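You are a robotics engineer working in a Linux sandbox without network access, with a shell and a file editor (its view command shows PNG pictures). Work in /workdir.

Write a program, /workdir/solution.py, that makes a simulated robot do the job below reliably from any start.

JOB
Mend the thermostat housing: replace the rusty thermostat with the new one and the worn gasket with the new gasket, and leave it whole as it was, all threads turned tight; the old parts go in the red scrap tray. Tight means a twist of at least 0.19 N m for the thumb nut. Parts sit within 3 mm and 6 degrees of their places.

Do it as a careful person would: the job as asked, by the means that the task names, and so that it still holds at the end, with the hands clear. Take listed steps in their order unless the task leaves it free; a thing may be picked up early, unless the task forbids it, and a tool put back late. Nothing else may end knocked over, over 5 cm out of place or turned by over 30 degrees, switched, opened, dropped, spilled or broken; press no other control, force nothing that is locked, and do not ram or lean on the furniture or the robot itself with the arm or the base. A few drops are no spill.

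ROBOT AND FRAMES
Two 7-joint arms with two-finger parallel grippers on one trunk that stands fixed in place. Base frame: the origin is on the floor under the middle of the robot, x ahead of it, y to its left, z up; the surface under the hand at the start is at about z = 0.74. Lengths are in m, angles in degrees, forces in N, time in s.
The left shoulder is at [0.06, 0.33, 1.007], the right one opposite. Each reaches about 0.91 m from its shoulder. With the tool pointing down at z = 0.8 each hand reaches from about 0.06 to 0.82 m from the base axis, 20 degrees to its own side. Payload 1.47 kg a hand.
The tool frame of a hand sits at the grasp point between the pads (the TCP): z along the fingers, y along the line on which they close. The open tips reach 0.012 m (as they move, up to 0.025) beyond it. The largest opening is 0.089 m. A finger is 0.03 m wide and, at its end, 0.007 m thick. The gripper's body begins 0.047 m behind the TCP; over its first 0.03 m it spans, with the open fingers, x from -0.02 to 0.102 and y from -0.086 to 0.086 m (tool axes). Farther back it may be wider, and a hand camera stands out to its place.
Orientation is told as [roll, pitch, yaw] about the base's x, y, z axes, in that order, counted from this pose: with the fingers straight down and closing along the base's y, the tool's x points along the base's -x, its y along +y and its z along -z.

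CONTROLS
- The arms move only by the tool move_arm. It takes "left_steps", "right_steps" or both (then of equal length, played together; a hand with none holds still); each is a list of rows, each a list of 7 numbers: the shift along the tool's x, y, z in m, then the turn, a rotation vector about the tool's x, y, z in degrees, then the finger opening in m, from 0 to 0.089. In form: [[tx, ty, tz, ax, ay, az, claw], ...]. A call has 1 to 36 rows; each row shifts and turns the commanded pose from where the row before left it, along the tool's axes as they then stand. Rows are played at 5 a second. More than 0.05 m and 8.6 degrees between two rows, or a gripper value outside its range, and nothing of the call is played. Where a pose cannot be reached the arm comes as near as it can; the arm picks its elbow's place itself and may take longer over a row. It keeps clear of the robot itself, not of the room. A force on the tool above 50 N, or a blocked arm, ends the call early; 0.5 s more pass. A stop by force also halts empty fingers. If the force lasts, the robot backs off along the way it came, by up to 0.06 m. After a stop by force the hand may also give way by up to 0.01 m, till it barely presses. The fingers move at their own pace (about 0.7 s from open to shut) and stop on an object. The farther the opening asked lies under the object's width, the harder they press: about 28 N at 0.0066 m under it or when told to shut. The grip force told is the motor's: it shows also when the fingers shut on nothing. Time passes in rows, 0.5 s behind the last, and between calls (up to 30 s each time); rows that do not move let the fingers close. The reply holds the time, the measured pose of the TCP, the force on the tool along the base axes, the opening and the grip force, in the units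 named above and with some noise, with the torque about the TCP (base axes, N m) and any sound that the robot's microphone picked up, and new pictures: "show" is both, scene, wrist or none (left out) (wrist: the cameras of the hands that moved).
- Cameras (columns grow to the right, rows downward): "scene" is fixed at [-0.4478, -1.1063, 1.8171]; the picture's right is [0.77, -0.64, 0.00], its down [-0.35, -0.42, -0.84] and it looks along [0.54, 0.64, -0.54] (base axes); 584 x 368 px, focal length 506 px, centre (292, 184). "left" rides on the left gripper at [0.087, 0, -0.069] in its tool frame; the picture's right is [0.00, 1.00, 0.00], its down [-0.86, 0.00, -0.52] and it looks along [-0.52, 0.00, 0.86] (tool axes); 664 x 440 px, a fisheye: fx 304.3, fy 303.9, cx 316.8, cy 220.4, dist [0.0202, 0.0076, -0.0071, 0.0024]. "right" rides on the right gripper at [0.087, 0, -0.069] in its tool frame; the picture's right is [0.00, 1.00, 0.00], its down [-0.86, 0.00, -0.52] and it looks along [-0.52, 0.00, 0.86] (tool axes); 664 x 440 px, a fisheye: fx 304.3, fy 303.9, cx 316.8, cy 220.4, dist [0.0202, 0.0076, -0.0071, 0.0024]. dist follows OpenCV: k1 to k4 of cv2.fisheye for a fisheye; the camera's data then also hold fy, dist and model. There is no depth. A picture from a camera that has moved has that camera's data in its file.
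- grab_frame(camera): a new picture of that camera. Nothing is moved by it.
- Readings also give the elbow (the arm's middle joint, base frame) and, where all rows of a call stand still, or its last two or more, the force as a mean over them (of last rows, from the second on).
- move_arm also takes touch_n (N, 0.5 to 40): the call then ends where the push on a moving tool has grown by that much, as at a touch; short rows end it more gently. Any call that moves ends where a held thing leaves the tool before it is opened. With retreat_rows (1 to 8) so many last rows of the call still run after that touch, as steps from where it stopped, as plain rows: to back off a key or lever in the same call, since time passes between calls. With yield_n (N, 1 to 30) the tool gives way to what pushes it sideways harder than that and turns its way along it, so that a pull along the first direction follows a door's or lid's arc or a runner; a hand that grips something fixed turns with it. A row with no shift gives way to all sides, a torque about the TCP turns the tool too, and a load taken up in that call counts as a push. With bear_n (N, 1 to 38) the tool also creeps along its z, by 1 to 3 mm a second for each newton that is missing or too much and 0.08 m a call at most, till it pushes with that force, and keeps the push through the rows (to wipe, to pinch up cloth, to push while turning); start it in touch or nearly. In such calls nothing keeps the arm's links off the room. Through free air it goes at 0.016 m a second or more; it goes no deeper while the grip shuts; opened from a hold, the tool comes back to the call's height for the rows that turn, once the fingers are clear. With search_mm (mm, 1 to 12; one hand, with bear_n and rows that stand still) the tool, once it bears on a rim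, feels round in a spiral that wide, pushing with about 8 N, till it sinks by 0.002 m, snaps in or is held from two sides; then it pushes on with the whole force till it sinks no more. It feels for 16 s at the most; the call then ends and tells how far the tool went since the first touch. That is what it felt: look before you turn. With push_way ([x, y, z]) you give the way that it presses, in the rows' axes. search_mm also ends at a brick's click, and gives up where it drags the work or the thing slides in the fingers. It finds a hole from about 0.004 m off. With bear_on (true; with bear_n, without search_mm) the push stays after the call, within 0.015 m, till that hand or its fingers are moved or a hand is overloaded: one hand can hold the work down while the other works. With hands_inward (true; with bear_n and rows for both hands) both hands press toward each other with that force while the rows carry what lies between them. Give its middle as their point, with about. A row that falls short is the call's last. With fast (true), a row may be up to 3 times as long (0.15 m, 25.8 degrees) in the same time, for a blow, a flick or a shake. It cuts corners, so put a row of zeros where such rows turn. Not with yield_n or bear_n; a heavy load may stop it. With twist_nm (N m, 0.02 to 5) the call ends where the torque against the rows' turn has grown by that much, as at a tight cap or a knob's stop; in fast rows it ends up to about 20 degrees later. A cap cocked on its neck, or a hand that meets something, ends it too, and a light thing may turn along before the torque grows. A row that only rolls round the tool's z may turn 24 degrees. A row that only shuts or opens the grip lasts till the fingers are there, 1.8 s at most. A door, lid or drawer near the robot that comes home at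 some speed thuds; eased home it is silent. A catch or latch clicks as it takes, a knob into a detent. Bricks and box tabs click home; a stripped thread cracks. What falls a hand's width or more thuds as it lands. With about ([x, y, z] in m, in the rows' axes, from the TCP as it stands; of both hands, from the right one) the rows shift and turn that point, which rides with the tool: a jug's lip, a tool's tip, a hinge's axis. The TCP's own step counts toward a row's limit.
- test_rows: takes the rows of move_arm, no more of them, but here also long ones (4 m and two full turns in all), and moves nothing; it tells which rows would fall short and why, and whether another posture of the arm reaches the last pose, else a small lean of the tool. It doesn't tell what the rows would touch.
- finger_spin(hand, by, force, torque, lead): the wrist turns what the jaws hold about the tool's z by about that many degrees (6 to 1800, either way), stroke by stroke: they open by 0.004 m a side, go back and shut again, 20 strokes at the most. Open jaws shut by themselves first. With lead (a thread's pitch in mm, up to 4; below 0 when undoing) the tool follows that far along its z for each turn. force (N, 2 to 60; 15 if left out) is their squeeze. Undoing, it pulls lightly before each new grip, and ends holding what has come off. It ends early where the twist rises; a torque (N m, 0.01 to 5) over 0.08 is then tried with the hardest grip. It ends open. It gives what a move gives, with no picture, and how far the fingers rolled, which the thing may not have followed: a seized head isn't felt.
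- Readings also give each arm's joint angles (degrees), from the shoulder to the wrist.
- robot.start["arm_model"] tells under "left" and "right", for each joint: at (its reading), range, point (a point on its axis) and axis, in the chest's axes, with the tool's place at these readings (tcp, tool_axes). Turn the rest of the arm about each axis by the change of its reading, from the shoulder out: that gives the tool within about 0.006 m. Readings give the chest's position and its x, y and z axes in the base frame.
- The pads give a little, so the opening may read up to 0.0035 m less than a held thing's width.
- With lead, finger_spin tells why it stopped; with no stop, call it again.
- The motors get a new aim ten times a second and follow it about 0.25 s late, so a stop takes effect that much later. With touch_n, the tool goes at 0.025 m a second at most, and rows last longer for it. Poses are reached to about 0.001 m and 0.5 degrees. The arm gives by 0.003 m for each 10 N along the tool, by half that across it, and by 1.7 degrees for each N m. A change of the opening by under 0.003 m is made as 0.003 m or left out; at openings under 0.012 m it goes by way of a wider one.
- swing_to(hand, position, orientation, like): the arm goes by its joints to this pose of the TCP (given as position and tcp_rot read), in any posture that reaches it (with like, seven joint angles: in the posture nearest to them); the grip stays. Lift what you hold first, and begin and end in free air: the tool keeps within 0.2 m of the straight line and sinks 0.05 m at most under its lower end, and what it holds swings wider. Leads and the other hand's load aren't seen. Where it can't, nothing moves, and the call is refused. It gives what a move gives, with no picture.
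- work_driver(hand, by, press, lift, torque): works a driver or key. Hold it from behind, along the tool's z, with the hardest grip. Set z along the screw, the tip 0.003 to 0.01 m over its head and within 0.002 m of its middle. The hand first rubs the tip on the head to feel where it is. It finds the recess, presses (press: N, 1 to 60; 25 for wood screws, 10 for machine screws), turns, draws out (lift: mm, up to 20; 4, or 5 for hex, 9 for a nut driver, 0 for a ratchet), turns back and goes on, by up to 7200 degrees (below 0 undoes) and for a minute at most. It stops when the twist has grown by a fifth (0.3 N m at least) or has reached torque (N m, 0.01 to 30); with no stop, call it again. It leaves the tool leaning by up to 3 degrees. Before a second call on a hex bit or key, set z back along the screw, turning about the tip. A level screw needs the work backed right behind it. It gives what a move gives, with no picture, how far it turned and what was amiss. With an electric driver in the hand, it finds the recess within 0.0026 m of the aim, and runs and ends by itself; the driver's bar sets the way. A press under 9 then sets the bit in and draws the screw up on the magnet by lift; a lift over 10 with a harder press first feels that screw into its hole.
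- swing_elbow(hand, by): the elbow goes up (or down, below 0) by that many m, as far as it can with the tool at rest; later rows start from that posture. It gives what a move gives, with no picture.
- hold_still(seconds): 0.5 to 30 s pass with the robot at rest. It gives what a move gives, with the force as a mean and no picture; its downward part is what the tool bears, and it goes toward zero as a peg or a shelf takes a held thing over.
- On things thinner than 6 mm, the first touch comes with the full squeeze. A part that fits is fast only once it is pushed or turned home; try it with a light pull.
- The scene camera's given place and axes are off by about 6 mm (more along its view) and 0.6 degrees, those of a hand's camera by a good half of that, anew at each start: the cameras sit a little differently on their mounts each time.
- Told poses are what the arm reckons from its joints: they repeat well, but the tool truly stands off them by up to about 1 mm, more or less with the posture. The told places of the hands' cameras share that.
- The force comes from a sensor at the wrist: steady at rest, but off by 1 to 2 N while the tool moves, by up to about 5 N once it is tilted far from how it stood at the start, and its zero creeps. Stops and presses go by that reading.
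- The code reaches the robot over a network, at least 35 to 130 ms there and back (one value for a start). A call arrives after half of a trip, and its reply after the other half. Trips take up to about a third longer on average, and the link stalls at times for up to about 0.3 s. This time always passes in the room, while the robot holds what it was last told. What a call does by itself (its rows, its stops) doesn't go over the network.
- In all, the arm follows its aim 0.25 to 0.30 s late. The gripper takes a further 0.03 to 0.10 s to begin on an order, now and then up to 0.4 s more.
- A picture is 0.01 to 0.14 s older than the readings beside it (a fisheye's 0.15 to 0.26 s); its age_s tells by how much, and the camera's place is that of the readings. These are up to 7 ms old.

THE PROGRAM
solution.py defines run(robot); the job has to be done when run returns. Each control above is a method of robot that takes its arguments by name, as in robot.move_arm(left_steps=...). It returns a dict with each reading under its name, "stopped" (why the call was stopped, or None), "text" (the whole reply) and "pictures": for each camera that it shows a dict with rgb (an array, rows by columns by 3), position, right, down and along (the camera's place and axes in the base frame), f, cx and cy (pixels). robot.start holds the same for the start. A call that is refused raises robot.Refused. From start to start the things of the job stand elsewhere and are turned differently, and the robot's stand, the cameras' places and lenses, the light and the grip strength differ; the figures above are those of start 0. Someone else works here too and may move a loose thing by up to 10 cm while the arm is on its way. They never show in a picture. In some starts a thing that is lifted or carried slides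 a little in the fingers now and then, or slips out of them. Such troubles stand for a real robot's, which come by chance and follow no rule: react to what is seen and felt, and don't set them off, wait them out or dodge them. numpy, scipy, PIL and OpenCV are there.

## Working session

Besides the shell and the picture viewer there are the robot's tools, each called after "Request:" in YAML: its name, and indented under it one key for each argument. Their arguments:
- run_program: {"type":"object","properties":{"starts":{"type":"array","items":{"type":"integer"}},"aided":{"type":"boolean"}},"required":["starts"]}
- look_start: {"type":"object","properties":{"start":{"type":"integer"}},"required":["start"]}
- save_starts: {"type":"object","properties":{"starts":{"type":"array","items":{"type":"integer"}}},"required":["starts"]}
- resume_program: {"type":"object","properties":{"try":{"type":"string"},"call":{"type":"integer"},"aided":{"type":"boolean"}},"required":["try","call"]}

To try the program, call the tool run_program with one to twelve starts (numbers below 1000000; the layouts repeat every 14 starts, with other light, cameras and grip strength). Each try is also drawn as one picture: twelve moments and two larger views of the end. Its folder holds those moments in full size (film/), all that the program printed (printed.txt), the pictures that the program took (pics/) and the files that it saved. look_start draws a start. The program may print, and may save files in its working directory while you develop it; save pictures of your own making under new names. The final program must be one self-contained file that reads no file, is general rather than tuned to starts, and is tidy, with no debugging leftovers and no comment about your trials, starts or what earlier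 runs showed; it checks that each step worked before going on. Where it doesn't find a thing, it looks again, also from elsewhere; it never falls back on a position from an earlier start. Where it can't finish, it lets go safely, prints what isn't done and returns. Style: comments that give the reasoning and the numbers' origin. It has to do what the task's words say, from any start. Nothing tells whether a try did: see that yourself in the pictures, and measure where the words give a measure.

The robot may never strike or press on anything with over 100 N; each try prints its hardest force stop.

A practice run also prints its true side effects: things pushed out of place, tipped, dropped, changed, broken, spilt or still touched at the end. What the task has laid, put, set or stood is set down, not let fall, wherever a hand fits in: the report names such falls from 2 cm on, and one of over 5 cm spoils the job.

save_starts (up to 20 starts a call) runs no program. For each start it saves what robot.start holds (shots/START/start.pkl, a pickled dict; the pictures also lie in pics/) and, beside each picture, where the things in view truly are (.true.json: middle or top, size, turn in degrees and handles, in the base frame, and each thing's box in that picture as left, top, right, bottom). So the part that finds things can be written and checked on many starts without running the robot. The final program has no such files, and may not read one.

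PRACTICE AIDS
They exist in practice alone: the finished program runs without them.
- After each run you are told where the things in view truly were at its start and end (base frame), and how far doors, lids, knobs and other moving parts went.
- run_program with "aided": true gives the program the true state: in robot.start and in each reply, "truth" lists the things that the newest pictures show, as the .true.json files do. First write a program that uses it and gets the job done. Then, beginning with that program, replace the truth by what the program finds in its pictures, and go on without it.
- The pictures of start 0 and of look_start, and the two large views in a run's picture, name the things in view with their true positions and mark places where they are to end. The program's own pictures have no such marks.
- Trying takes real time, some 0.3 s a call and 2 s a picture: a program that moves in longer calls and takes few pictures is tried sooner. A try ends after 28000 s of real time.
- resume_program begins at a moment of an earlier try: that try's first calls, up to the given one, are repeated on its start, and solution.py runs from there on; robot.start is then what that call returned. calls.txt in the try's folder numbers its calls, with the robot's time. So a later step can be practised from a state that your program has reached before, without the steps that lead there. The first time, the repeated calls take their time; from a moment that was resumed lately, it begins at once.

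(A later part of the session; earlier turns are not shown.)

```bash
cd /workdir/dev/src && wc -l * && cat 00_head* 10_shapes* 15_models* 17_gripper*
```

```text
   78 00_head.py
  144 10_shapes.py
   55 15_models.py
   43 17_gripper.py
   94 20_view.py
  189 25_fit.py
  189 30_hand.py
  145 35_parts.py
  151 40_bench.py
  149 45_moves.py
  388 50_job.py
    4 90_run.py
 1629 total
from collections import namedtuple
from functools import lru_cache

import cv2
import numpy as np
from scipy.spatial import ConvexHull
from scipy.spatial.transform import Rotation

MM = 0.001
BENCH = 0.74  # height of the bench top, from the job's description
X, Y, Z = np.eye(3)


class Trouble(Exception):
    """A step that could not be done; the text says why."""


class Mishap(Trouble):
    """A step that went wrong in a way that another try may mend."""


# ---------------------------------------------------------------------------
# Poses: 4 x 4 matrices, lengths in m, angles in degrees
# ---------------------------------------------------------------------------

def unit(v):
    return v / (np.linalg.norm(v, axis=-1, keepdims=True) + 1e-12)


def turn(vector):
    return Rotation.from_rotvec(vector, degrees=True).as_matrix()


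def turn_vector(matrix):
    return Rotation.from_matrix(matrix).as_rotvec(degrees=True)


def pose(place=(0, 0, 0), axes=None):
    result = np.eye(4)
    result[:3, 3] = place
    if axes is not None:
        result[:3, :3] = axes
    return result


def inverse(frame):
    return pose(-frame[:3, :3].T @ frame[:3, 3], frame[:3, :3].T)


def carry_points(frame, points):
    return points @ frame[:3, :3].T + frame[:3, 3]


def shifted(frame, by):
    return pose(frame[:3, 3] + by, frame[:3, :3])


def angle_between(a, b):
    return np.degrees(np.arctan2(np.linalg.norm(np.cross(a, b)), np.dot(a, b)))


def swing_between(a, b):
    """The rotation vector of the shortest turn that takes direction a to b."""
    return unit(np.cross(a, b)) * angle_between(a, b)


def nudged(frame, change, about):
    """frame shifted by change[:3] and turned by change[3:], along and about the axes of `about`."""
    return about @ pose(change[:3], turn(change[3:])) @ inverse(about) @ frame


def spun(yaw, place=(0, 0, 0)):
    return pose(place, turn(Z * yaw))


def apart(frame, other):
    """How far two poses differ, in m and in degrees."""
    return np.linalg.norm((frame - other)[:3, 3]), np.linalg.norm(turn_vector(frame[:3, :3].T @ other[:3, :3]))


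# ---------------------------------------------------------------------------
# Shapes: every thing is a few convex pieces, given in mm
# ---------------------------------------------------------------------------

def ring(radius, x=0.0, y=0.0, corners=32):
    a = np.arange(corners) * 2 * np.pi / corners
    return np.column_stack([x + radius * np.cos(a), y + radius * np.sin(a)])


def level(outline, z):
    return np.column_stack([outline, np.full(len(outline), z)])


def prism(outline, low, high):
    return np.vstack([level(outline, low), level(outline, high)])


def box(xs, ys, zs):
    return np.array([(x, y, z) for x in xs for y in ys for z in zs], float)


def rounded(half_x, half_y, radius):
    return np.vstack([ring(radius, sx * (half_x - radius), sy * (half_y - radius), 16)
                      for sx in (-1, 1) for sy in (-1, 1)])


class Piece:
    """The convex hull of some points, less round holes (x, y, radius) along z.

    A piece without a colour is only roughly known: it hides things and is kept
    clear of, but its edges are not looked for."""

    def __init__(self, points, colour=None, holes=()):
        self.points = np.asarray(points, float) * MM
        self.colour = colour
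        self.holes = np.array(holes, float).reshape(-1, 3) * MM
        self.hull = ConvexHull(self.points)
        self.planes = np.unique(self.hull.equations.round(7), axis=0)
        self.middle = (self.points.min(0) + self.points.max(0)) / 2
        self.radius = np.linalg.norm(self.points - self.middle, axis=1).max()

    def gap(self, points):
        """How far points lie outside (never overrated); below 0 inside."""
        return (points @ self.planes[:, :3].T + self.planes[:, 3]).max(1)

    def hides(self, points, eye):
        """Which of the points this piece covers as seen from eye."""
        ray = eye - points
        near = np.linalg.norm(np.cross(unit(ray), self.middle - points), axis=1) < self.radius
        start, ray = points[near], ray[near]
        # 0.1 mm of slack keeps a point on the surface from hiding itself.
        depth = start @ self.planes[:, :3].T + self.planes[:, 3] + 0.1 * MM
        rate = ray @ self.planes[:, :3].T
        reach = -depth / np.where(np.abs(rate) < 1e-12, 1e-12, rate)
        enter = np.where(rate <= -1e-12, reach, 0).max(1, initial=0)
        leave = np.where(rate > -1e-12, reach, 1).min(1, initial=1)
        hit = enter < leave
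        for x, y, radius in self.holes:
            ends = [start[:, :2] + t[:, None] * ray[:, :2] - (x, y) for t in (enter, leave)]
            hit &= np.maximum(*(np.linalg.norm(e, axis=1) for e in ends)) > radius + 0.1 * MM
        near[near] = hit
        return near

    def edges(self, step):
        """Rows of: point on an edge, its direction, the normals of its two faces, length."""
        rows = []
        normals = self.hull.equations[:, :3]
        for face, neighbours in enumerate(self.hull.neighbors):
            for corner, other in enumerate(neighbours):
                if other > face and normals[face] @ normals[other] < 0.9999:
                    a, b = self.points[np.delete(self.hull.simplices[face], corner)]
                    length = np.linalg.norm(b - a)
                    count = max(1, round(length / step))
                    rows += [[*(a + (b - a) * (k + 0.5) / count), *unit(b - a),
                              *normals[face], *normals[other], length / count] for k in range(count)]
        for x, y, radius in self.holes:
            count = max(16, round(2 * np.pi * radius / step))
            for out in level(ring(1, corners=count), 0):
                for z, side in ((self.points[:, 2].min(), -1), (self.points[:, 2].max(), 1)):
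                    rows.append([*((x, y, z) + radius * out), *np.cross(Z, out),
                                 *(side * Z), *-out, 2 * np.pi * radius / count])
        return np.array(rows)


# Edge points that a camera sees, in the thing's frame. out points across the
# edge, away from the thing; rim marks the edges with background behind them.
Edges = namedtuple("Edges", "point out length colour rim")


def pick_edges(edges, which):
    return Edges(*(field[which] for field in edges))


class Shape:
    def __init__(self, pieces, step=2.5, creases=True):
        self.pieces, self.creases = pieces, creases
        self.points = np.vstack([piece.points for piece in pieces])
        self.middle = (self.points.min(0) + self.points.max(0)) / 2
        self.radius = np.linalg.norm(self.points - self.middle, axis=1).max()
        self.wire = np.vstack([self.points] + [piece.edges(6 * MM)[:, :3] for piece in pieces])
        rows, colours = [np.zeros((0, 13))], []
        for piece in pieces:
            if piece.colour:
                found = piece.edges(step * MM)
                # Where pieces of one colour join there is no edge to be seen.
                for other in pieces:
                    if other is not piece and other.colour == piece.colour:
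                        found = found[other.gap(found[:, :3]) > 0.05 * MM]
                rows.append(found)
                colours += [piece.colour] * len(found)
        self.rows, self.colours = np.vstack(rows), np.array(colours)

    def gap(self, points):
        """How near the nearest of the points comes; more than 3 cm is told as 3 cm."""
        near = points[np.linalg.norm(points - self.middle, axis=1) < self.radius + 0.03]
        return min(piece.gap(near).min(initial=0.03) for piece in self.pieces)

    def hides(self, points, eye):
        return np.any([piece.hides(points, eye) for piece in self.pieces], axis=0)

    def seen_from(self, eye):
        point, along, one, two = (self.rows[:, k:k + 3] for k in (0, 3, 6, 9))
        sight = eye - point
        facing = [(normal * sight).sum(1) > 0 for normal in (one, two)]
        rim = facing[0] != facing[1]
        # Faces that meet at over 30 degrees make a crease; the rest are facets of a curve.
        shown = rim | (facing[0] & facing[1] & ((one * two).sum(1) < 0.87) & self.creases)
        shown[shown] = ~self.hides(point[shown], eye)
        out = unit(np.cross(along, sight))
        out *= np.where((out * (one + two)).sum(1) < 0, -1, 1)[:, None]
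        length = self.rows[:, 12] * np.linalg.norm(np.cross(along, unit(sight)), axis=1)
        return pick_edges(Edges(point, out, length, self.colours, rim), shown)


def clearance(shape, frame, others):
    """The least gap to others, a list of (shape, frame). Where convex pieces meet, an edge of one enters the other."""
    gaps = [0.03]
    for other, where in others:
        into = inverse(where) @ frame
        if np.linalg.norm(carry_points(into, shape.middle) - other.middle) < shape.radius + other.radius + 0.03:
            gaps += [other.gap(carry_points(into, shape.wire)), shape.gap(carry_points(inverse(into), other.wire))]
    return min(gaps)


# The sizes below were measured in pictures of the hand cameras. The housing's
# origin is on the bench under its bore, a part's in the middle of its underside;
# in place, all have the housing's axes: studs along y, spout toward x.
STUD = 54


def flange(inset=0.0):
    return np.vstack([ring(38 - inset, corners=48), ring(15 - inset, 0, STUD), ring(15 - inset, 0, -STUD)])


def lathe(*steps):
    return np.vstack([level(ring(radius, corners=48), z) for radius, z in steps])


def pipe(radius, stations, colour):
    """A bent pipe through stations (x, z, lean from upright)."""
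    circles = [level(ring(radius), 0) @ turn(Y * lean).T + (x, 0, z) for x, z, lean in stations]
    return [Piece(np.vstack(pair), colour) for pair in zip(circles, circles[1:])]


def gasket_shape(colour):
    holes = [(0, STUD, 5), (0, -STUD, 5), (0, 0, 25.3)]
    return Shape([Piece(prism(flange(0.4), 0, 3.6), colour, holes)]
                 + [Piece(box((s * near, s * 55.6), (-8.7, 8.7), (0, high)), colour)
                    for s in (-1, 1) for near, high in ((30, 3.6), (47.2, 11.3))])


def thermostat_shape(metal, dome):
    return Shape([Piece(lathe((26.1, 26.4), (26.9, 27.8), (26.1, 29.2)), metal),
                  Piece(lathe((17.1, 29.2), (13, 32.5), (7, 34.5)), dome),
                  Piece(np.vstack([box((-6, 6), (-21, 21), (29.3,)), box((-6, 6), (-11, 11), (46.4,))]), metal),
                  Piece(prism(np.vstack([ring(14), [(x, y) for x in (-15.7, 15.7) for y in (-5, 5)]]), 3.3, 26.4), metal),
                  Piece(prism(ring(6.5, corners=16), 0, 3.3), dome)], step=1.5)


HOUSING = Shape(
    [Piece(prism(rounded(62.2, 105.2, 8.8), 0, 7.1), "black"),
     Piece(prism(flange(), 52, 63.2), "grey", [(0, 0, 28)]),
     Piece(prism(ring(34), 7, 60)),
     Piece(box((-5, 5), (-64, 64), (7, 52))),
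     Piece(box((-65, 65), (-12, 12), (18, 42)))]
    + [Piece(prism(ring(3.7, 0, y, 16), 63.2, 86), "grey") for y in (-STUD, STUD)]
    + [Piece(prism(ring(10, x, y, 12), 7, 15)) for x in (-48, 48) for y in (-91, 91)], step=3)
OUTLET = Shape([Piece(prism(flange(), 0.5, 8.7), "grey", [(0, STUD, 4.9), (0, -STUD, 4.9)]),
                Piece(lathe((29.2, 8.7), (29.2, 17), (27, 25), (17, 33)))]
               + pipe(17, [(0, 25, 0), (0, 47, 0), (3, 53.8, 47), (31.8, 80.6, 47)], "grey"))
NUT = Shape([Piece(prism(ring(9), 0, 20.8), "brass"), Piece(prism(ring(12.8), 20.8, 30.5), "black")], step=1.5)
TRAY = Shape([Piece(np.vstack([level(rounded(107, 72, 12), 0), level(rounded(110, 75, 12), 23)]), "red")], step=8)
TRAY_WALLS = Shape([Piece(box((s * 107, s * 110), (-75, 75), (0, 24))) for s in (-1, 1)]
                   + [Piece(box((-110, 110), (s * 72, s * 75), (0, 24))) for s in (-1, 1)])
# The leaflet is a tent card that leans back; its origin is the middle of its front edge.
LEAFLET = Shape([Piece(np.vstack([box((0, 187), (-210, 210), (4,)), box((146,), (-210, 210), (262,))]),
                       "grey")], step=10)


def finger_tip(opening):
    """How far the tips reach beyond the TCP: 12 mm when open, 25 mm when shut, along an arc."""
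    return np.interp(opening, (0, 0.02, 0.035, 0.06, 0.075, 0.089), (0.025, 0.025, 0.024, 0.0205, 0.017, 0.012))


def finger_boxes(opening):
    """Corners of the fingers and their links in the tool frame."""
    tip, half = finger_tip(opening) / MM, opening / 2 / MM
    # From the tip back: half width, thickness, and the stretch that has them.
    stretches = ((15, 7, 0, 18), (15, 11, 18, 38), (19, 19, 38, 55), (19, 34, 55, 72))
    return [box((-x, x), (side * half, side * (half + thick)), (tip - near, tip - far)) * MM
            for side in (-1, 1) for x, thick, near, far in stretches]


# Behind the fingers, as one hand's camera sees the other hand: the body, the finger links,
# a box on its back, the camera on its stalk, and the wrist with its bulge to any side.
BODY = Shape([Piece(np.vstack([box((-22, 28), (-52, 52), (-45,)), box((-37, 37), (-52, 52), (-150,))])),
              Piece(box((-14, 14), (-88, 88), (-47, -92))),
              Piece(box((-58, -30), (-20, 20), (-78, -122))),
              Piece(np.vstack([box((70, 104), (-20, 20), (-50, -98)), box((35,), (-6, 6), (-128,))])),
              Piece(np.vstack([level(ring(55, corners=12), -150), prism(ring(115, corners=12), -270, -220),
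                               level(ring(55, corners=12), -300)]))])


@lru_cache
def gripper(opening):
    return Shape([Piece(corners / MM) for corners in finger_boxes(opening)] + BODY.pieces)


def open_fingers():
    """The outline of the wide open fingers: blade, pad, and the links that hide the rest."""
    pieces = []
    for s in (-1, 1):
        pieces += [Piece(box((-16.06, 16.06), (s * 45, s * 51.35), (10, -26)), "black"),
                   Piece(box((-13.77, 13.77), (s * 44, s * 45), (10.55, -26)), "black"),
                   Piece(box((-20, 20), (s * 50, s * 64), (-4, -60))),
                   Piece(box((-20, 20), (s * 43, s * 64), (-23, -60)))]
    return Shape(pieces, step=1, creases=False)


FINGERS = open_fingers()
```

```bash
cd /workdir/dev/src && cat 20_view* 25_fit*
```

```text
# ---------------------------------------------------------------------------
# Pictures
# ---------------------------------------------------------------------------

def ramp(value, low, high):
    return np.clip((value - low) / (high - low), 0, 1)


def sample(image, pixels):
    """The image's values at pixels (any shape, last axis column and row)."""
    flat = pixels.reshape(-1, 2).astype(np.float32)
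    grid = np.resize(flat, (len(flat) // 1024 + 1, 1024, 2))
    values = cv2.remap(image, grid, None, cv2.INTER_LINEAR, borderMode=cv2.BORDER_REPLICATE)
    return values.reshape(-1, *image.shape[2:])[:len(flat)].reshape(pixels.shape[:-1] + image.shape[2:])


class Mount:
    """How a camera sits on its mount, as a correction to its told pose."""

    def __init__(self, picture, tool):
        self.place = carry_points(inverse(tool), np.array(picture["position"]))
        self.change = np.zeros(6)


class View:
    """A picture of a hand's camera."""

    def __init__(self, picture, mount, tool, opening):
        self.picture, self.mount, self.tool = picture, mount, tool
        axes = np.array([picture["right"], picture["down"], picture["along"]], float).T
        # The place is reckoned from the TCP's reading, as that is what moves are aimed by.
        self.told = pose(carry_points(tool, mount.place), Rotation.from_matrix(axes).as_matrix())
        self.rgb = cv2.GaussianBlur(picture["rgb"].astype(np.float32), (0, 0), 0.8)
        self.clear = self.find_clear(opening)
        self.colours = self.find_colours()
        # Square roots of brightness: the grain is then about as strong in dark as in light.
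        self.tone = np.sqrt(self.rgb)
        # Without the display gamma of 2.2, blur leaves an edge in its place.
        self.light = cv2.GaussianBlur(picture["rgb"].astype(np.float32) ** 2.2, (0, 0), 0.6)

    def camera(self):
        return nudged(self.told, self.mount.change, self.told)

    def project(self, points):
        """Pixels of points of the base frame, by OpenCV's fisheye model."""
        x, y, z = np.moveaxis(carry_points(inverse(self.camera()), points), -1, 0)
        radius = np.hypot(x, y) + 1e-12
        angle = np.arctan2(radius, z)
        k, square = self.picture["dist"], np.minimum(angle, 1.3) ** 2
        bent = angle * (1 + square * (k[0] + square * (k[1] + square * (k[2] + square * k[3])))) / radius
        return np.stack([self.picture["cx"] + self.picture["f"] * bent * x,
                         self.picture["cy"] + self.picture["fy"] * bent * y], -1)

    def pixel_size(self, point):
        return np.linalg.norm(point - self.told[:3, 3]) / self.picture["f"]

    def find_clear(self, opening):
        """1 where neither the lens's black rim nor the gripper is in the picture."""
        rows, columns = self.rgb.shape[:2]
        clear = np.zeros((rows, columns), np.float32)
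        cv2.circle(clear, (round(self.picture["cx"]), round(self.picture["cy"])), round(1.08 * self.picture["f"]), 1, -1)
        clear[:3], clear[-50:], clear[:, :3], clear[:, -3:] = 0, 0, 0, 0
        for corners in [] if opening is None else finger_boxes(opening):
            pixels = self.project(carry_points(self.tool, corners)).round().astype(np.int32)
            cv2.fillConvexPoly(clear, cv2.convexHull(pixels), 0)
        return cv2.erode(clear, np.ones((9, 9)))

    def find_colours(self):
        """For each colour, a map of how much the pixels look like it (0 to 1).

        Light and colour cast differ between cameras, so all is judged against the
        green of the bench, which fills most of any picture. Logarithms of ratios
        stay the same in a shadow; the 10 added tames the grain of dark pixels."""
        red, green, blue = np.moveaxis(np.log(self.rgb + 10), -1, 0)
        warm, cold, light = red - green, blue - green, (red + green + blue) / 3
        bench = (self.clear > 0) & (warm + cold < -0.25) & (cold < 0.1) & (warm < 0)
        if not bench.any():
            raise Trouble("the bench is not in the picture")
        for _ in range(2):
            middle = [np.median(channel[bench]) for channel in (warm, cold, light)]
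            bench = (self.clear > 0) & (np.hypot(warm - middle[0], cold - middle[1]) < 0.12)
        warm, cold, light = warm - middle[0], cold - middle[1], light - middle[2]
        # Measured (warm, cold): grey things (0.18, 0.16), the new gasket (-0.23, 0.52),
        # the tray (1.1, 0.1), brass (0.45, -0.45), wood (0.4, -0.16), rust (0.3 to 0.55, 0).
        thing = np.maximum(ramp(np.hypot(warm, cold), 0.10, 0.20), ramp(-light, 0.8, 1.1))
        grey = thing * ramp(np.hypot(warm - 0.18, cold - 0.16), 0.24, 0.14)
        red = ramp(warm, 0.7, 0.95)
        return {"bench": 1 - thing, "grey": grey, "red": red,
                "black": grey * ramp(light, 0.0, -0.3),
                "blue": ramp(cold - warm, 0.25, 0.55),
                "brass": ramp(-cold, 0.15, 0.35),
                "rust": thing * (1 - red) * ramp(warm - cold, 0.1, 0.25) * ramp(light, 0.0, -0.3)}


# ---------------------------------------------------------------------------
# Finding a shape in pictures
# ---------------------------------------------------------------------------

RANDOM = np.random.default_rng(0)


def spread_of(across, up, tilt, yaw):
    """How far off a pose may be (mm, mm, degrees, degrees), as three shifts and three turns."""
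    return np.array([across * MM, across * MM, up * MM, tilt, tilt, yaw]) + 1e-9


def hidden(points, view, covers):
    """Which points lie behind one of covers, a list of (shape, frame)."""
    result = np.zeros(len(points), bool)
    for shape, frame in covers:
        back = inverse(frame)
        result |= shape.hides(carry_points(back, points), carry_points(back, view.camera()[:3, 3]))
    return result


def visible_edges(shape, frame, view, covers=(), most=400):
    edges = shape.seen_from(carry_points(inverse(frame), view.camera()[:3, 3]))
    shown = np.flatnonzero(~hidden(carry_points(frame, edges.point), view, covers))
    return pick_edges(edges, RANDOM.permutation(shown)[:most])


def likeness(view, edges, frames, across):
    """For each of frames, how well the picture shows the edges there (at best near 1).

    It compares the places that lie `across` to either side of each edge: the inner
    one should have the piece's colour, the outer one not, and at least they should
    differ. Each colour counts alike, so that a small brass sleeve is missed as much
    as a big black head."""
    if not len(edges.point):
        return np.zeros(len(frames))
    step = max(across, 1.5 * view.pixel_size(carry_points(frames[0], edges.point[0])))
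    inner, outer = (view.project((edges.point + side * step * edges.out) @ frames[:, :3, :3].transpose(0, 2, 1)
                                 + frames[:, None, :3, 3]) for side in (-1, 1))
    weight = sample(view.clear, (inner + outer) / 2) * edges.length
    differ = ramp(np.linalg.norm(sample(view.tone, inner) - sample(view.tone, outer), axis=-1), 0.3, 2)

    def mean(values, which):
        # What is mostly out of sight counts for less.
        return (values * weight[:, which]).sum(1) / np.maximum(weight[:, which].sum(1), 0.5 * edges.length[which].sum())

    scores = []
    for colour in sorted(set(edges.colour[edges.rim])):
        which = edges.rim & (edges.colour == colour)
        inside, outside = (sample(view.colours[colour], pixels[:, which]) for pixels in (inner, outer))
        scores.append(mean(inside * (1 - outside), which))
    return 0.7 * np.mean(scores or [0], axis=0) + 0.3 * mean(differ, slice(None))


def scan(shape, colour, rests, view, xs, ys, covers=(), most=4):
    """The likeliest poses of a shape within the ranges xs and ys, by trying a whole grid.

    rests are the poses that it may have at the origin of the bench."""
    step = shape.radius / 7
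    spots = np.stack(np.meshgrid(np.arange(*xs, step), np.arange(*ys, step), [BENCH]), -1).reshape(-1, 3)
    height = Z * np.mean([carry_points(rest, shape.middle)[2] for rest in rests])
    # Only spots are tried that show the colour and have some bare bench round them.
    for name, probes, share in ((colour, level(np.vstack([ring(0.25, corners=5), ring(0.55, corners=9)]), 0), 0.1),
                                ("bench", level(ring(1.15, corners=12), 0), 0.2)):
        pixels = view.project(spots[:, None] + probes * shape.radius + height * (name == colour))
        spots = spots[(sample(view.colours[name], pixels) * sample(view.clear, pixels)).mean(1) > share]
    spots = spots[~hidden(spots + height, view, covers)]
    # Within a tile the shape is seen from much the same side, so its edges are worked out once.
    tiles = np.floor(spots[:, :2] / max(0.15, 2 * shape.radius)) @ (1, 1000)
    found = []
    for tile in np.unique(tiles):
        for rest in rests:
            frames = np.tile(rest, ((tiles == tile).sum(), 1, 1))
            frames[:, :3, 3] += spots[tiles == tile]
            edges = visible_edges(shape, frames[len(frames) // 2], view, most=80)
            score = likeness(view, edges, frames, 0.6 * step)
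            found += [(score[k], frames[k]) for k in np.argsort(-score)[:3]]
    best = []
    for _, frame in sorted(found, key=lambda pair: -pair[0]):
        gaps = [np.linalg.norm(carry_points(frame - other, shape.points), axis=1).mean() for other in best]
        if len(best) < most and min(gaps, default=1) > 0.4 * shape.radius:
            best.append(frame)
    return best


def settle(shape, frame, views, spread, covers=(), about=None, rounds=10):
    """The pose near frame that looks best, by a random search that narrows down.

    The spread counts in the axes of `about`, or else in the base's at the shape's middle."""
    about = pose(carry_points(frame, shape.middle)) if about is None else about
    edges = [visible_edges(shape, frame, view, covers, 160) for view in views]
    middle, scatter = np.zeros(6), np.eye(6)
    for _ in range(rounds):
        tries = RANDOM.multivariate_normal(middle, scatter, 200)
        tries[0] = middle
        changes = tries * spread
        frames = np.tile(np.eye(4), (len(tries), 1, 1))
        frames[:, :3, :3] = turn(changes[:, 3:])
        frames[:, :3, 3] = changes[:, :3]
        frames = about @ frames @ inverse(about) @ frame
        across = min(np.std(changes[:, :3], axis=0).max() / 2, shape.radius / 12)
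        score = np.mean([likeness(v, e, frames, across) for v, e in zip(views, edges)], axis=0)
        best = tries[np.argsort(0.003 * (tries ** 2).sum(1) - score)[:20]]
        middle, scatter = best.mean(0), 0.3 * scatter + np.cov(best.T)
    return nudged(frame, middle * spread, about)


Match = namedtuple("Match", "point pixel normal weight length")


def match_edges(shape, frame, view, covers, reach):
    """Look up to reach pixels to both sides of each edge for the true one."""
    edges = visible_edges(shape, frame, view, covers)
    pixels = view.project(carry_points(frame, edges.point))
    normal = view.project(carry_points(frame, edges.point + 0.2 * MM * edges.out)) - pixels
    length = edges.length * np.linalg.norm(normal, axis=1) / (0.2 * MM)
    normal = unit(normal)
    offsets = np.arange(-reach - 1, reach + 1.1, 0.5)
    line = pixels[:, None] + offsets[:, None] * normal[:, None]
    tangent = normal[:, None, ::-1] * (1, -1)
    profile = np.mean([sample(view.light, line + k * tangent) for k in (-1, 0, 1)], axis=0)
    # Scaled so that a step counts as it would in view.tone.
    profile *= 0.23 * (profile.mean(1, keepdims=True) + 1) ** -0.77
    slope = np.linalg.norm(profile[:, 2:] - profile[:, :-2], axis=2)
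    offsets, rows = offsets[2:-2], np.arange(len(pixels))
    peaks = slope[:, 1:-1] * (slope[:, 1:-1] >= np.maximum(slope[:, :-2], slope[:, 2:]))
    # Of two edges, the nearer is taken unless the other is much sharper.
    at = np.argmax(np.sqrt(peaks) * np.exp(-(offsets / reach) ** 2), axis=1)
    before, top, after = (slope[rows, at + k] for k in range(3))
    offset = offsets[at] + 0.25 * np.clip((after - before) / (2 * top - before - after + 1e-6), -1, 1)
    found = pixels + offset[:, None] * normal
    # A crease within 4 pixels of a rim would be mistaken for it.
    to_rim = pixels[:, None] - pixels[edges.rim]
    crowded = (np.abs((to_rim * normal[:, None]).sum(2)) < 4) & (np.linalg.norm(to_rim, axis=2) < 7)
    usable = np.minimum(length, 6) * (sample(view.clear, found) > 0.99) * (edges.rim | ~crowded.any(1))
    return Match(edges.point, found, normal, usable * ramp(peaks[rows, at], 0.15, 0.6), usable)


# quality is the share of the edges that lie within a pixel of a true one, and
# likeness how well the colours agree.
Fit = namedtuple("Fit", "frame quality likeness")
# The cameras are off by a good half of 6 mm and 0.6 degrees, more along their view.
MOUNT_SPREAD = spread_of(2, 5, 0.25, 0.25)


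def refine(shape, frame, views, spread, covers=(), about=None, reaches=(3, 2, 1.5), finger_views=()):
    """Fit the edges to a fraction of a pixel.

    With finger_views, pictures of the open fingers, the camera's mount is fitted too."""
    about = pose(carry_points(frame, shape.middle)) if about is None else about
    mount = finger_views[0].mount if finger_views else None
    unknown = np.concatenate([np.zeros(6), mount.change / MOUNT_SPREAD if mount else []])

    def sightings(values):
        if mount:
            mount.change = values[6:] * MOUNT_SPREAD
        where = nudged(frame, values[:6] * spread, about)
        return [(shape, where, view, covers) for view in views] + [(FINGERS, v.tool, v, ()) for v in finger_views]

    def misses(values):
        return np.concatenate([((view.project(carry_points(where, match.point)) - match.pixel) * match.normal).sum(1)
                               for (_, where, view, _), match in zip(sightings(values), matches)])

    for reach in reaches:
        matches = [match_edges(*sighting, reach) for sighting in sightings(unknown)]
        weight = np.concatenate([match.weight for match in matches])
        miss = misses(unknown)
        rates = np.array([(misses(unknown + nudge) - miss) / 0.001 for nudge in 0.001 * np.eye(len(unknown))]).T
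        step = np.zeros(len(unknown))
        for _ in range(4):
            # Neighbouring errors are alike, so 20 pixels of edge count as one measurement
            # good to 0.3 pixels. A stray match counts less the farther off it is.
            trust = weight / 20 / 0.3 ** 2 / (1 + ((miss + rates @ step) / (0.5 * reach)) ** 2) ** 2
            step = -np.linalg.solve((rates.T * trust) @ rates + np.eye(len(step)), (rates.T * trust) @ miss + unknown)
        unknown = unknown + step
    quality = (weight * (np.abs(misses(unknown)) < 1)).sum() / (sum(match.length.sum() for match in matches) + 20)
    fitted = nudged(frame, unknown[:6] * spread, about)
    alike = [likeness(view, visible_edges(shape, fitted, view, covers), fitted[None], MM)[0] for view in views]
    return Fit(fitted, quality, max(alike, default=0))


def align_camera(view):
    """Correct a camera's mount by where it shows its own open fingers; gives the fit's quality."""
    view.mount.change = np.zeros(6)
    seen = settle(FINGERS, view.tool, [view], spread_of(4, 6, 0, 0), about=view.tool, rounds=14)
    view.mount.change[:3] = view.told[:3, :3].T @ (view.tool - seen)[:3, 3]
    return refine(FINGERS, view.tool, [], spread_of(0, 0, 0, 0), reaches=(4, 3, 2, 1.5), finger_views=[view]).quality
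```

```bash
cd /workdir/dev/src && cat 30_hand* 35_parts*
```

```text
# ---------------------------------------------------------------------------
# The arms
# ---------------------------------------------------------------------------

DOWN = np.diag([-1.0, 1.0, -1.0])  # the tool's axes at roll, pitch and yaw 0
WIDE = 0.089
STILL = np.zeros(6)


def tool_down(place, yaw):
    return pose(place, turn(Z * yaw) @ DOWN)


def backed(tool, by):
    return shifted(tool, -by * tool[:3, 2])


def lifted(tool, by):
    """The tool moved as straight up as it can go along its pads."""
    return shifted(tool, by * unit(Z - tool[2, 1] * tool[:3, 1]))


class Arm:
    """The joints of one arm, from robot.start["arm_model"]."""

    def __init__(self, start, name):
        model = start["arm_model"][name]
        self.side = 1 if name == "left" else -1
        chest = pose(start["chest position"], np.array(start["chest axes"]).T)
        self.at, self.range = np.array(model["at"]), np.array(model["range"])
        self.points = carry_points(chest, np.array(model["point"]))
        self.axes = unit(np.array(model["axis"]) @ chest[:3, :3].T)
        self.home = chest @ pose(model["tcp"], Rotation.from_matrix(np.array(model["tool_axes"]).T).as_matrix())
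        self.shoulder = self.points[0]

    def chain(self, joints):
        """The tool's pose at these joint angles, and each joint's point and axis."""
        moved, points, axes = np.eye(4), [], []
        for point, axis, spin in zip(self.points, self.axes, turn(self.axes * (joints - self.at)[:, None])):
            points.append(carry_points(moved, point))
            axes.append(moved[:3, :3] @ axis)
            moved = moved @ pose(point - spin @ point, spin)
        return moved @ self.home, np.array(points), np.array(axes)

    def posture(self, tool):
        """Joint angles for a tool pose with the elbow up, or None if out of reach.

        The third joint sets the elbow. It is turned aside only where the last joint
        would otherwise stand at its stop."""
        out = tool[:3, 3] - 0.247 * tool[:3, 2] - self.shoulder  # the wrist is 0.247 m behind the TCP
        if not 0.3 < np.linalg.norm(out) < 0.73:
            return None
        heading = np.degrees(np.arctan2(out[1], out[0]))
        wound = np.degrees(np.arctan2(-out @ tool[:3, 1], -out @ tool[:3, 0])) % 360 - 180
        free = [0, 1, 3, 4, 5, 6]
        for elbow in (0, 25, -25):
            joints = np.array([-self.side * heading, 20, elbow, 90, 0, 70, self.side * wound])
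            for _ in range(15):
                now, points, axes = self.chain(joints)
                miss = np.r_[tool[:3, 3] - now[:3, 3], np.radians(turn_vector(tool[:3, :3] @ now[:3, :3].T))]
                if np.abs(miss).max() < 1e-4:
                    break
                rates = np.hstack([np.cross(axes, now[:3, 3] - points), axes])[free].T
                step = np.degrees(np.linalg.lstsq(rates, miss, rcond=None)[0])
                joints[free] += step / max(1, np.abs(step).max() / 25)
            else:
                return None
            joints[6] = (joints[6] + 180) % 360 - 180
            # The elbow is straight near 25 degrees and the wrist at 0: both are stayed away from.
            if joints[3] < 39 or joints[5] < 15:
                return None
            if np.all((joints > self.range[:, 0] + 4) & (joints < self.range[:, 1] - 4)):
                return joints
        return None

    def roll_room(self, joints, way):
        """How far the tool can roll (way 1 screws in, -1 out) till the last joint is 17 degrees off its stop."""
        if joints is None:
            return -np.inf
        tool, _, axes = self.chain(joints)
        return self.range[6, 1] - 17 - way * np.sign(axes[6] @ tool[:3, 2]) * joints[6]


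class Hand:
    """One arm in motion. It keeps track of the commanded pose, from which all rows count."""

    def __init__(self, robot, name, readings):
        self.robot, self.name, self.readings = robot, name, readings
        self.arm = Arm(robot.start, name)
        self.mount = Mount(robot.start["pictures"][name], self.tool())
        self.aim = self.tool()
        self.opening = WIDE
        self.part = self.grip = self.held = None  # what it holds, how, and its pose in the tool's frame
        self.housing = None  # where this arm reckons the housing to be; the arms differ by up to 1 mm

    def read(self, what):
        return np.array(self.readings[f"{self.name}_{what}"], float)

    def tool(self):
        axes = Rotation.from_euler("xyz", self.read("tcp_rot"), degrees=True).as_matrix()
        return pose(self.read("position"), axes @ DOWN)

    def call(self, control, **options):
        """Any control; True if it was stopped early. It keeps up with where a held part is."""
        try:
            reply = getattr(self.robot, control)(**options)
        except self.robot.Refused as refusal:
            self.aim = self.tool()
            raise Mishap(f"a move was refused ({refusal})") from None
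        self.readings.update(reply)
        if reply["stopped"]:
            self.aim = self.tool()
        if self.part:
            self.part.frame = self.tool() @ self.held
            if not self.gripping():
                part, self.part, self.aim = self.part, None, self.tool()
                part.lose()
                raise Mishap("it slipped out of the fingers")
        return bool(reply["stopped"])

    def gripping(self):
        """The pads give by up to 3.5 mm; empty jaws go on to the opening asked."""
        return abs(self.read("width") - self.grip.width) < 5 * MM

    def play(self, rows, **options):
        """Play rows (shift, turn and, if it differs from the present one, opening); True if stopped early."""
        steps = [[float(value) for value in (*row, self.opening)[:7]] for row in rows]
        for first in range(0, len(steps), 36):
            for row in steps[first:first + 36]:
                self.aim = self.aim @ pose(row[:3], turn(row[3:6]))
            if self.call("move_arm", **{f"{self.name}_steps": steps[first:first + 36]}, **options):
                return True
        return False

    def set_opening(self, opening):
        if opening != self.opening:
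            self.opening = opening
            self.play([STILL])

    def rows_to(self, goal, step=0.02):
        change = inverse(self.aim) @ goal
        shift, spin = change[:3, 3], turn_vector(change[:3, :3])
        count = max(1, int(np.ceil(max(np.linalg.norm(shift) / step, np.linalg.norm(spin) / 8))))
        return [(*(turn(-spin * k / count) @ shift / count), *(spin / count)) for k in range(count)]

    def go(self, goal):
        if self.play(self.rows_to(goal)):
            raise Mishap("the hand met something")

    def feel(self, by, step, touch):
        """Shift in rows of `step` until the push has grown by `touch` N; True at a touch."""
        return self.play(self.rows_to(shifted(self.aim, by), step), touch_n=touch)

    def home_in(self, goal):
        """Take out the last millimetre. The joints stick and slip, so 70 % is corrected at a time."""
        self.play(self.rows_to(goal) + [STILL])
        for _ in range(3):
            tool = self.tool()
            miss, spin = (goal - tool)[:3, 3], turn_vector(goal[:3, :3] @ tool[:3, :3].T)
            if np.linalg.norm(miss[:2]) < 0.3 * MM and np.linalg.norm(spin) < 0.3:
                break
            self.play(self.rows_to(nudged(self.aim, 0.7 * np.r_[miss, spin], pose(tool[:3, 3]))) + [STILL])

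    def swing(self, goal, joints):
        angles = Rotation.from_matrix(goal[:3, :3] @ DOWN).as_euler("xyz", degrees=True)
        stopped = self.call("swing_to", hand=self.name, position=goal[:3, 3].tolist(),
                            orientation=angles.tolist(), like=joints.tolist())
        if stopped:
            raise Mishap("the arm was stopped on its way")
        self.aim = goal

    def roll_room(self, way):
        return self.arm.roll_room(self.read("joint angles"), way)

    def look(self):
        """A picture. It is up to 0.26 s old, so the arm first gets time to come to rest."""
        self.play([STILL], show="wrist")
        return self.view(self.read("width"))

    def view(self, opening):
        return View(self.readings["pictures"][self.name], self.mount, self.tool(), opening)


def roll_rows(angle, pitch=0.0):
    """Rows that roll the tool, at most 24 degrees each, and follow a thread."""
    count = max(1, int(np.ceil(abs(angle) / 24)))
    return [(0, 0, pitch * angle / count / 360, 0, 0, angle / count)] * count


# ---------------------------------------------------------------------------
# The things of the job
# ---------------------------------------------------------------------------

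class Grip:
    """A way to hold a part: the pads press at a point of it, `depth` beyond the TCP (all in mm).

    Leaning (about the closing line) and rolling (across it) make the arm reach farther.
    A rolled part swings flat against the pads as it is lifted. Only a square grip
    is used to fit a part into the housing."""

    def __init__(self, point, yaw, depth, width, opening, lean=0, roll=0, aside=0):
        self.width, self.opening, self.square = width * MM, opening * MM, lean == roll == 0
        flat = turn(Z * yaw) @ DOWN @ turn(Y * lean)
        self.flat, self.rolled = (pose((point - axes @ (aside, 0, depth)) * MM, axes) for axes in (flat, flat @ turn(X * roll)))

    def poses(self, part, frame):
        """The tool's pose to take a part at frame, and the part's pose in the hand after that.

        The lowest corner of a finger stays 1.8 mm over what the part rests on."""
        corners = carry_points(frame @ self.rolled, np.vstack(finger_boxes(self.opening)))
        lift = Z * np.clip(max(part.underside(frame), BENCH) + 1.8 * MM - corners[:, 2].min(), 0, 8 * MM)
        return shifted(frame @ self.rolled, lift), inverse(shifted(frame @ self.flat, lift)) @ frame


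class Thing:
    """Something to be found on the bench.

    Turns about z in steps of `period` degrees leave it as it was. A search tries
    yaws in steps of `stride` and accepts a fit that scores at least `bar`."""

    beyond = 0.15  # it is looked for from this x on

    def __init__(self, name, shape, colour, period, stride, spread, bar, body=None):
        self.name, self.shape, self.colour, self.spread, self.bar = name, shape, colour, spread, bar
        self.body = body or shape
        self.turns = [spun(yaw) for yaw in range(0, 360, period)]
        self.rests = [spun(yaw) for yaw in range(0, period, stride)]
        self.frame = None  # its pose, as long as that is known
        self.last = None  # the place where it was known to be before

    def lose(self):
        self.frame, self.last = None, self.frame[:3, 3]

    def middle(self):
        return carry_points(self.frame, self.shape.middle)

    def underside(self, frame):
        return carry_points(frame, self.shape.points)[:, 2].min()

    def alike(self, frame):
        return [frame @ spin for spin in self.turns]


class Part(Thing):
    """A thing that the hands move.

    seat   its pose in the housing's frame
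    mouth  how far over the seat it first needs to be on the mark
    grips  ways to hold it while it stands, the best first
    waist  a round place to hold it by when it lies: point, depth, width and opening as in Grip
    lying  how it can come to rest, as (tilt, side that is down)
    stages the tilts at which it can be let go on its way back to standing"""

    def tilt(self):
        return angle_between(self.frame[:3, 2], Z)

    def low_side(self):
        return np.degrees(np.arctan2(-self.frame[2, 1], -self.frame[2, 0]))

    def resting(self, tilt, side):
        """Its pose when it rests at the origin with that tilt."""
        axes = turn(Y * tilt) @ turn(-Z * side)
        return pose((*-(axes @ self.shape.middle)[:2], -(self.shape.points @ axes[2]).min()), axes)

    def fallen_rests(self):
        return [spun(yaw) @ self.resting(*way) for way in self.lying for yaw in range(0, 360, 20)]

    def square_grips(self):
        return [grip for grip in self.grips if grip.square]

    def closing_yaw(self):
        return self.low_side()

    def waist_grips(self):
        """Grips that close on a level line, about which the lying part can be turned up."""
        point, depth, width, opening = self.waist
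        return [Grip(point, self.closing_yaw() + side, depth, width, opening, lean)
                for lean in sorted(range(-175, 180, 5), key=abs) for side in (0, 180)]


class Nut(Part):
    mouth = 8 * MM
    grips = [Grip((0, 0, 27), 0, 16, 25.7, 34, lean) for lean in (0, 20, -20)]
    waist, lying, stages = ((0, 0, 25.6), 18, 25.7, 40), [(80, 0), (180, 0)], (0, 80, 120)

    def __init__(self, side):
        super().__init__(f"{'left' if side > 0 else 'right'} thumb nut", NUT, "black", 15, 15,
                         spread_of(2, 0.3, 0, 0), 0.45)
        self.seat = pose(np.array([0, side * STUD, 78]) * MM)
        self.threaded = self.tight = True


class Outlet(Part):
    seat, mouth = pose(Z * 68 * MM), 18 * MM
    grips = [Grip((3, 0, 50), yaw, 15, 33.9, 52, lean) for lean in (0, 20, -20) for yaw in (0, 180)]
    waist, lying, stages = ((3, 0, 50), 15, 33.9, 52), [(87, 23), (87, -23), (117, 160), (117, -160)], (0, 25)

    def __init__(self):
        super().__init__("water outlet", OUTLET, "grey", 360, 10, spread_of(4, 0.3, 0, 5), 0.4)

    def closing_yaw(self):
        """The pipe's bend leaves only its flanks to the pads."""
        return 0


class Gasket(Part):
    seat, mouth = pose(Z * 64 * MM), 22 * MM
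    # It is held by a tab, best with the camera over the ring. Leaning fingers take the
    # tab with their lower corner, which would otherwise meet the bench.
    grips = [Grip((-51.5, 0, 6), yaw, 20, 17.8, 30, lean, roll, -9 * np.sign(lean))
             for roll in (0, 10, -10) for lean in (0, 12, -12, 24, -24, 36, -36) for yaw in (180, 0)]
    waist, lying, stages = ((-51.5, 0, 6), 20, 17.8, 30), [(180, 0)], (0,)

    def __init__(self, name, colour):
        super().__init__(name, gasket_shape(colour), colour, 180, 10, spread_of(5, 6, 8, 6), 0.6)
        # It often lies with one side on something else.
        self.rests = [shifted(rest, Z * 6 * MM) for rest in self.rests]

    def closing_yaw(self):
        return 0


class Thermostat(Part):
    seat, mouth = pose(Z * 34.5 * MM), 4 * MM
    # It is held by its bridge, with the lower corners of the fingers just over the dome.
    grips = [Grip((0, 0, max(35, 33.5 + abs(lean) / 4)), 90, 25, 11.9, 28, lean)
             for lean in (0, 10, -10, 20, -20, 30, -30)]
    waist, stages = ((0, 0, 27.8), 12, 53.8, 70), (0, 59, 129)
    lying = [(tilt, side) for tilt in (59, 129) for side in (0, 45, 90, 135)] + [(180, 0)]

    def __init__(self, name, metal, dome):
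        super().__init__(name, thermostat_shape(metal, dome), dome, 180, 30, spread_of(3, 0.3, 0, 20), 0.55)
```

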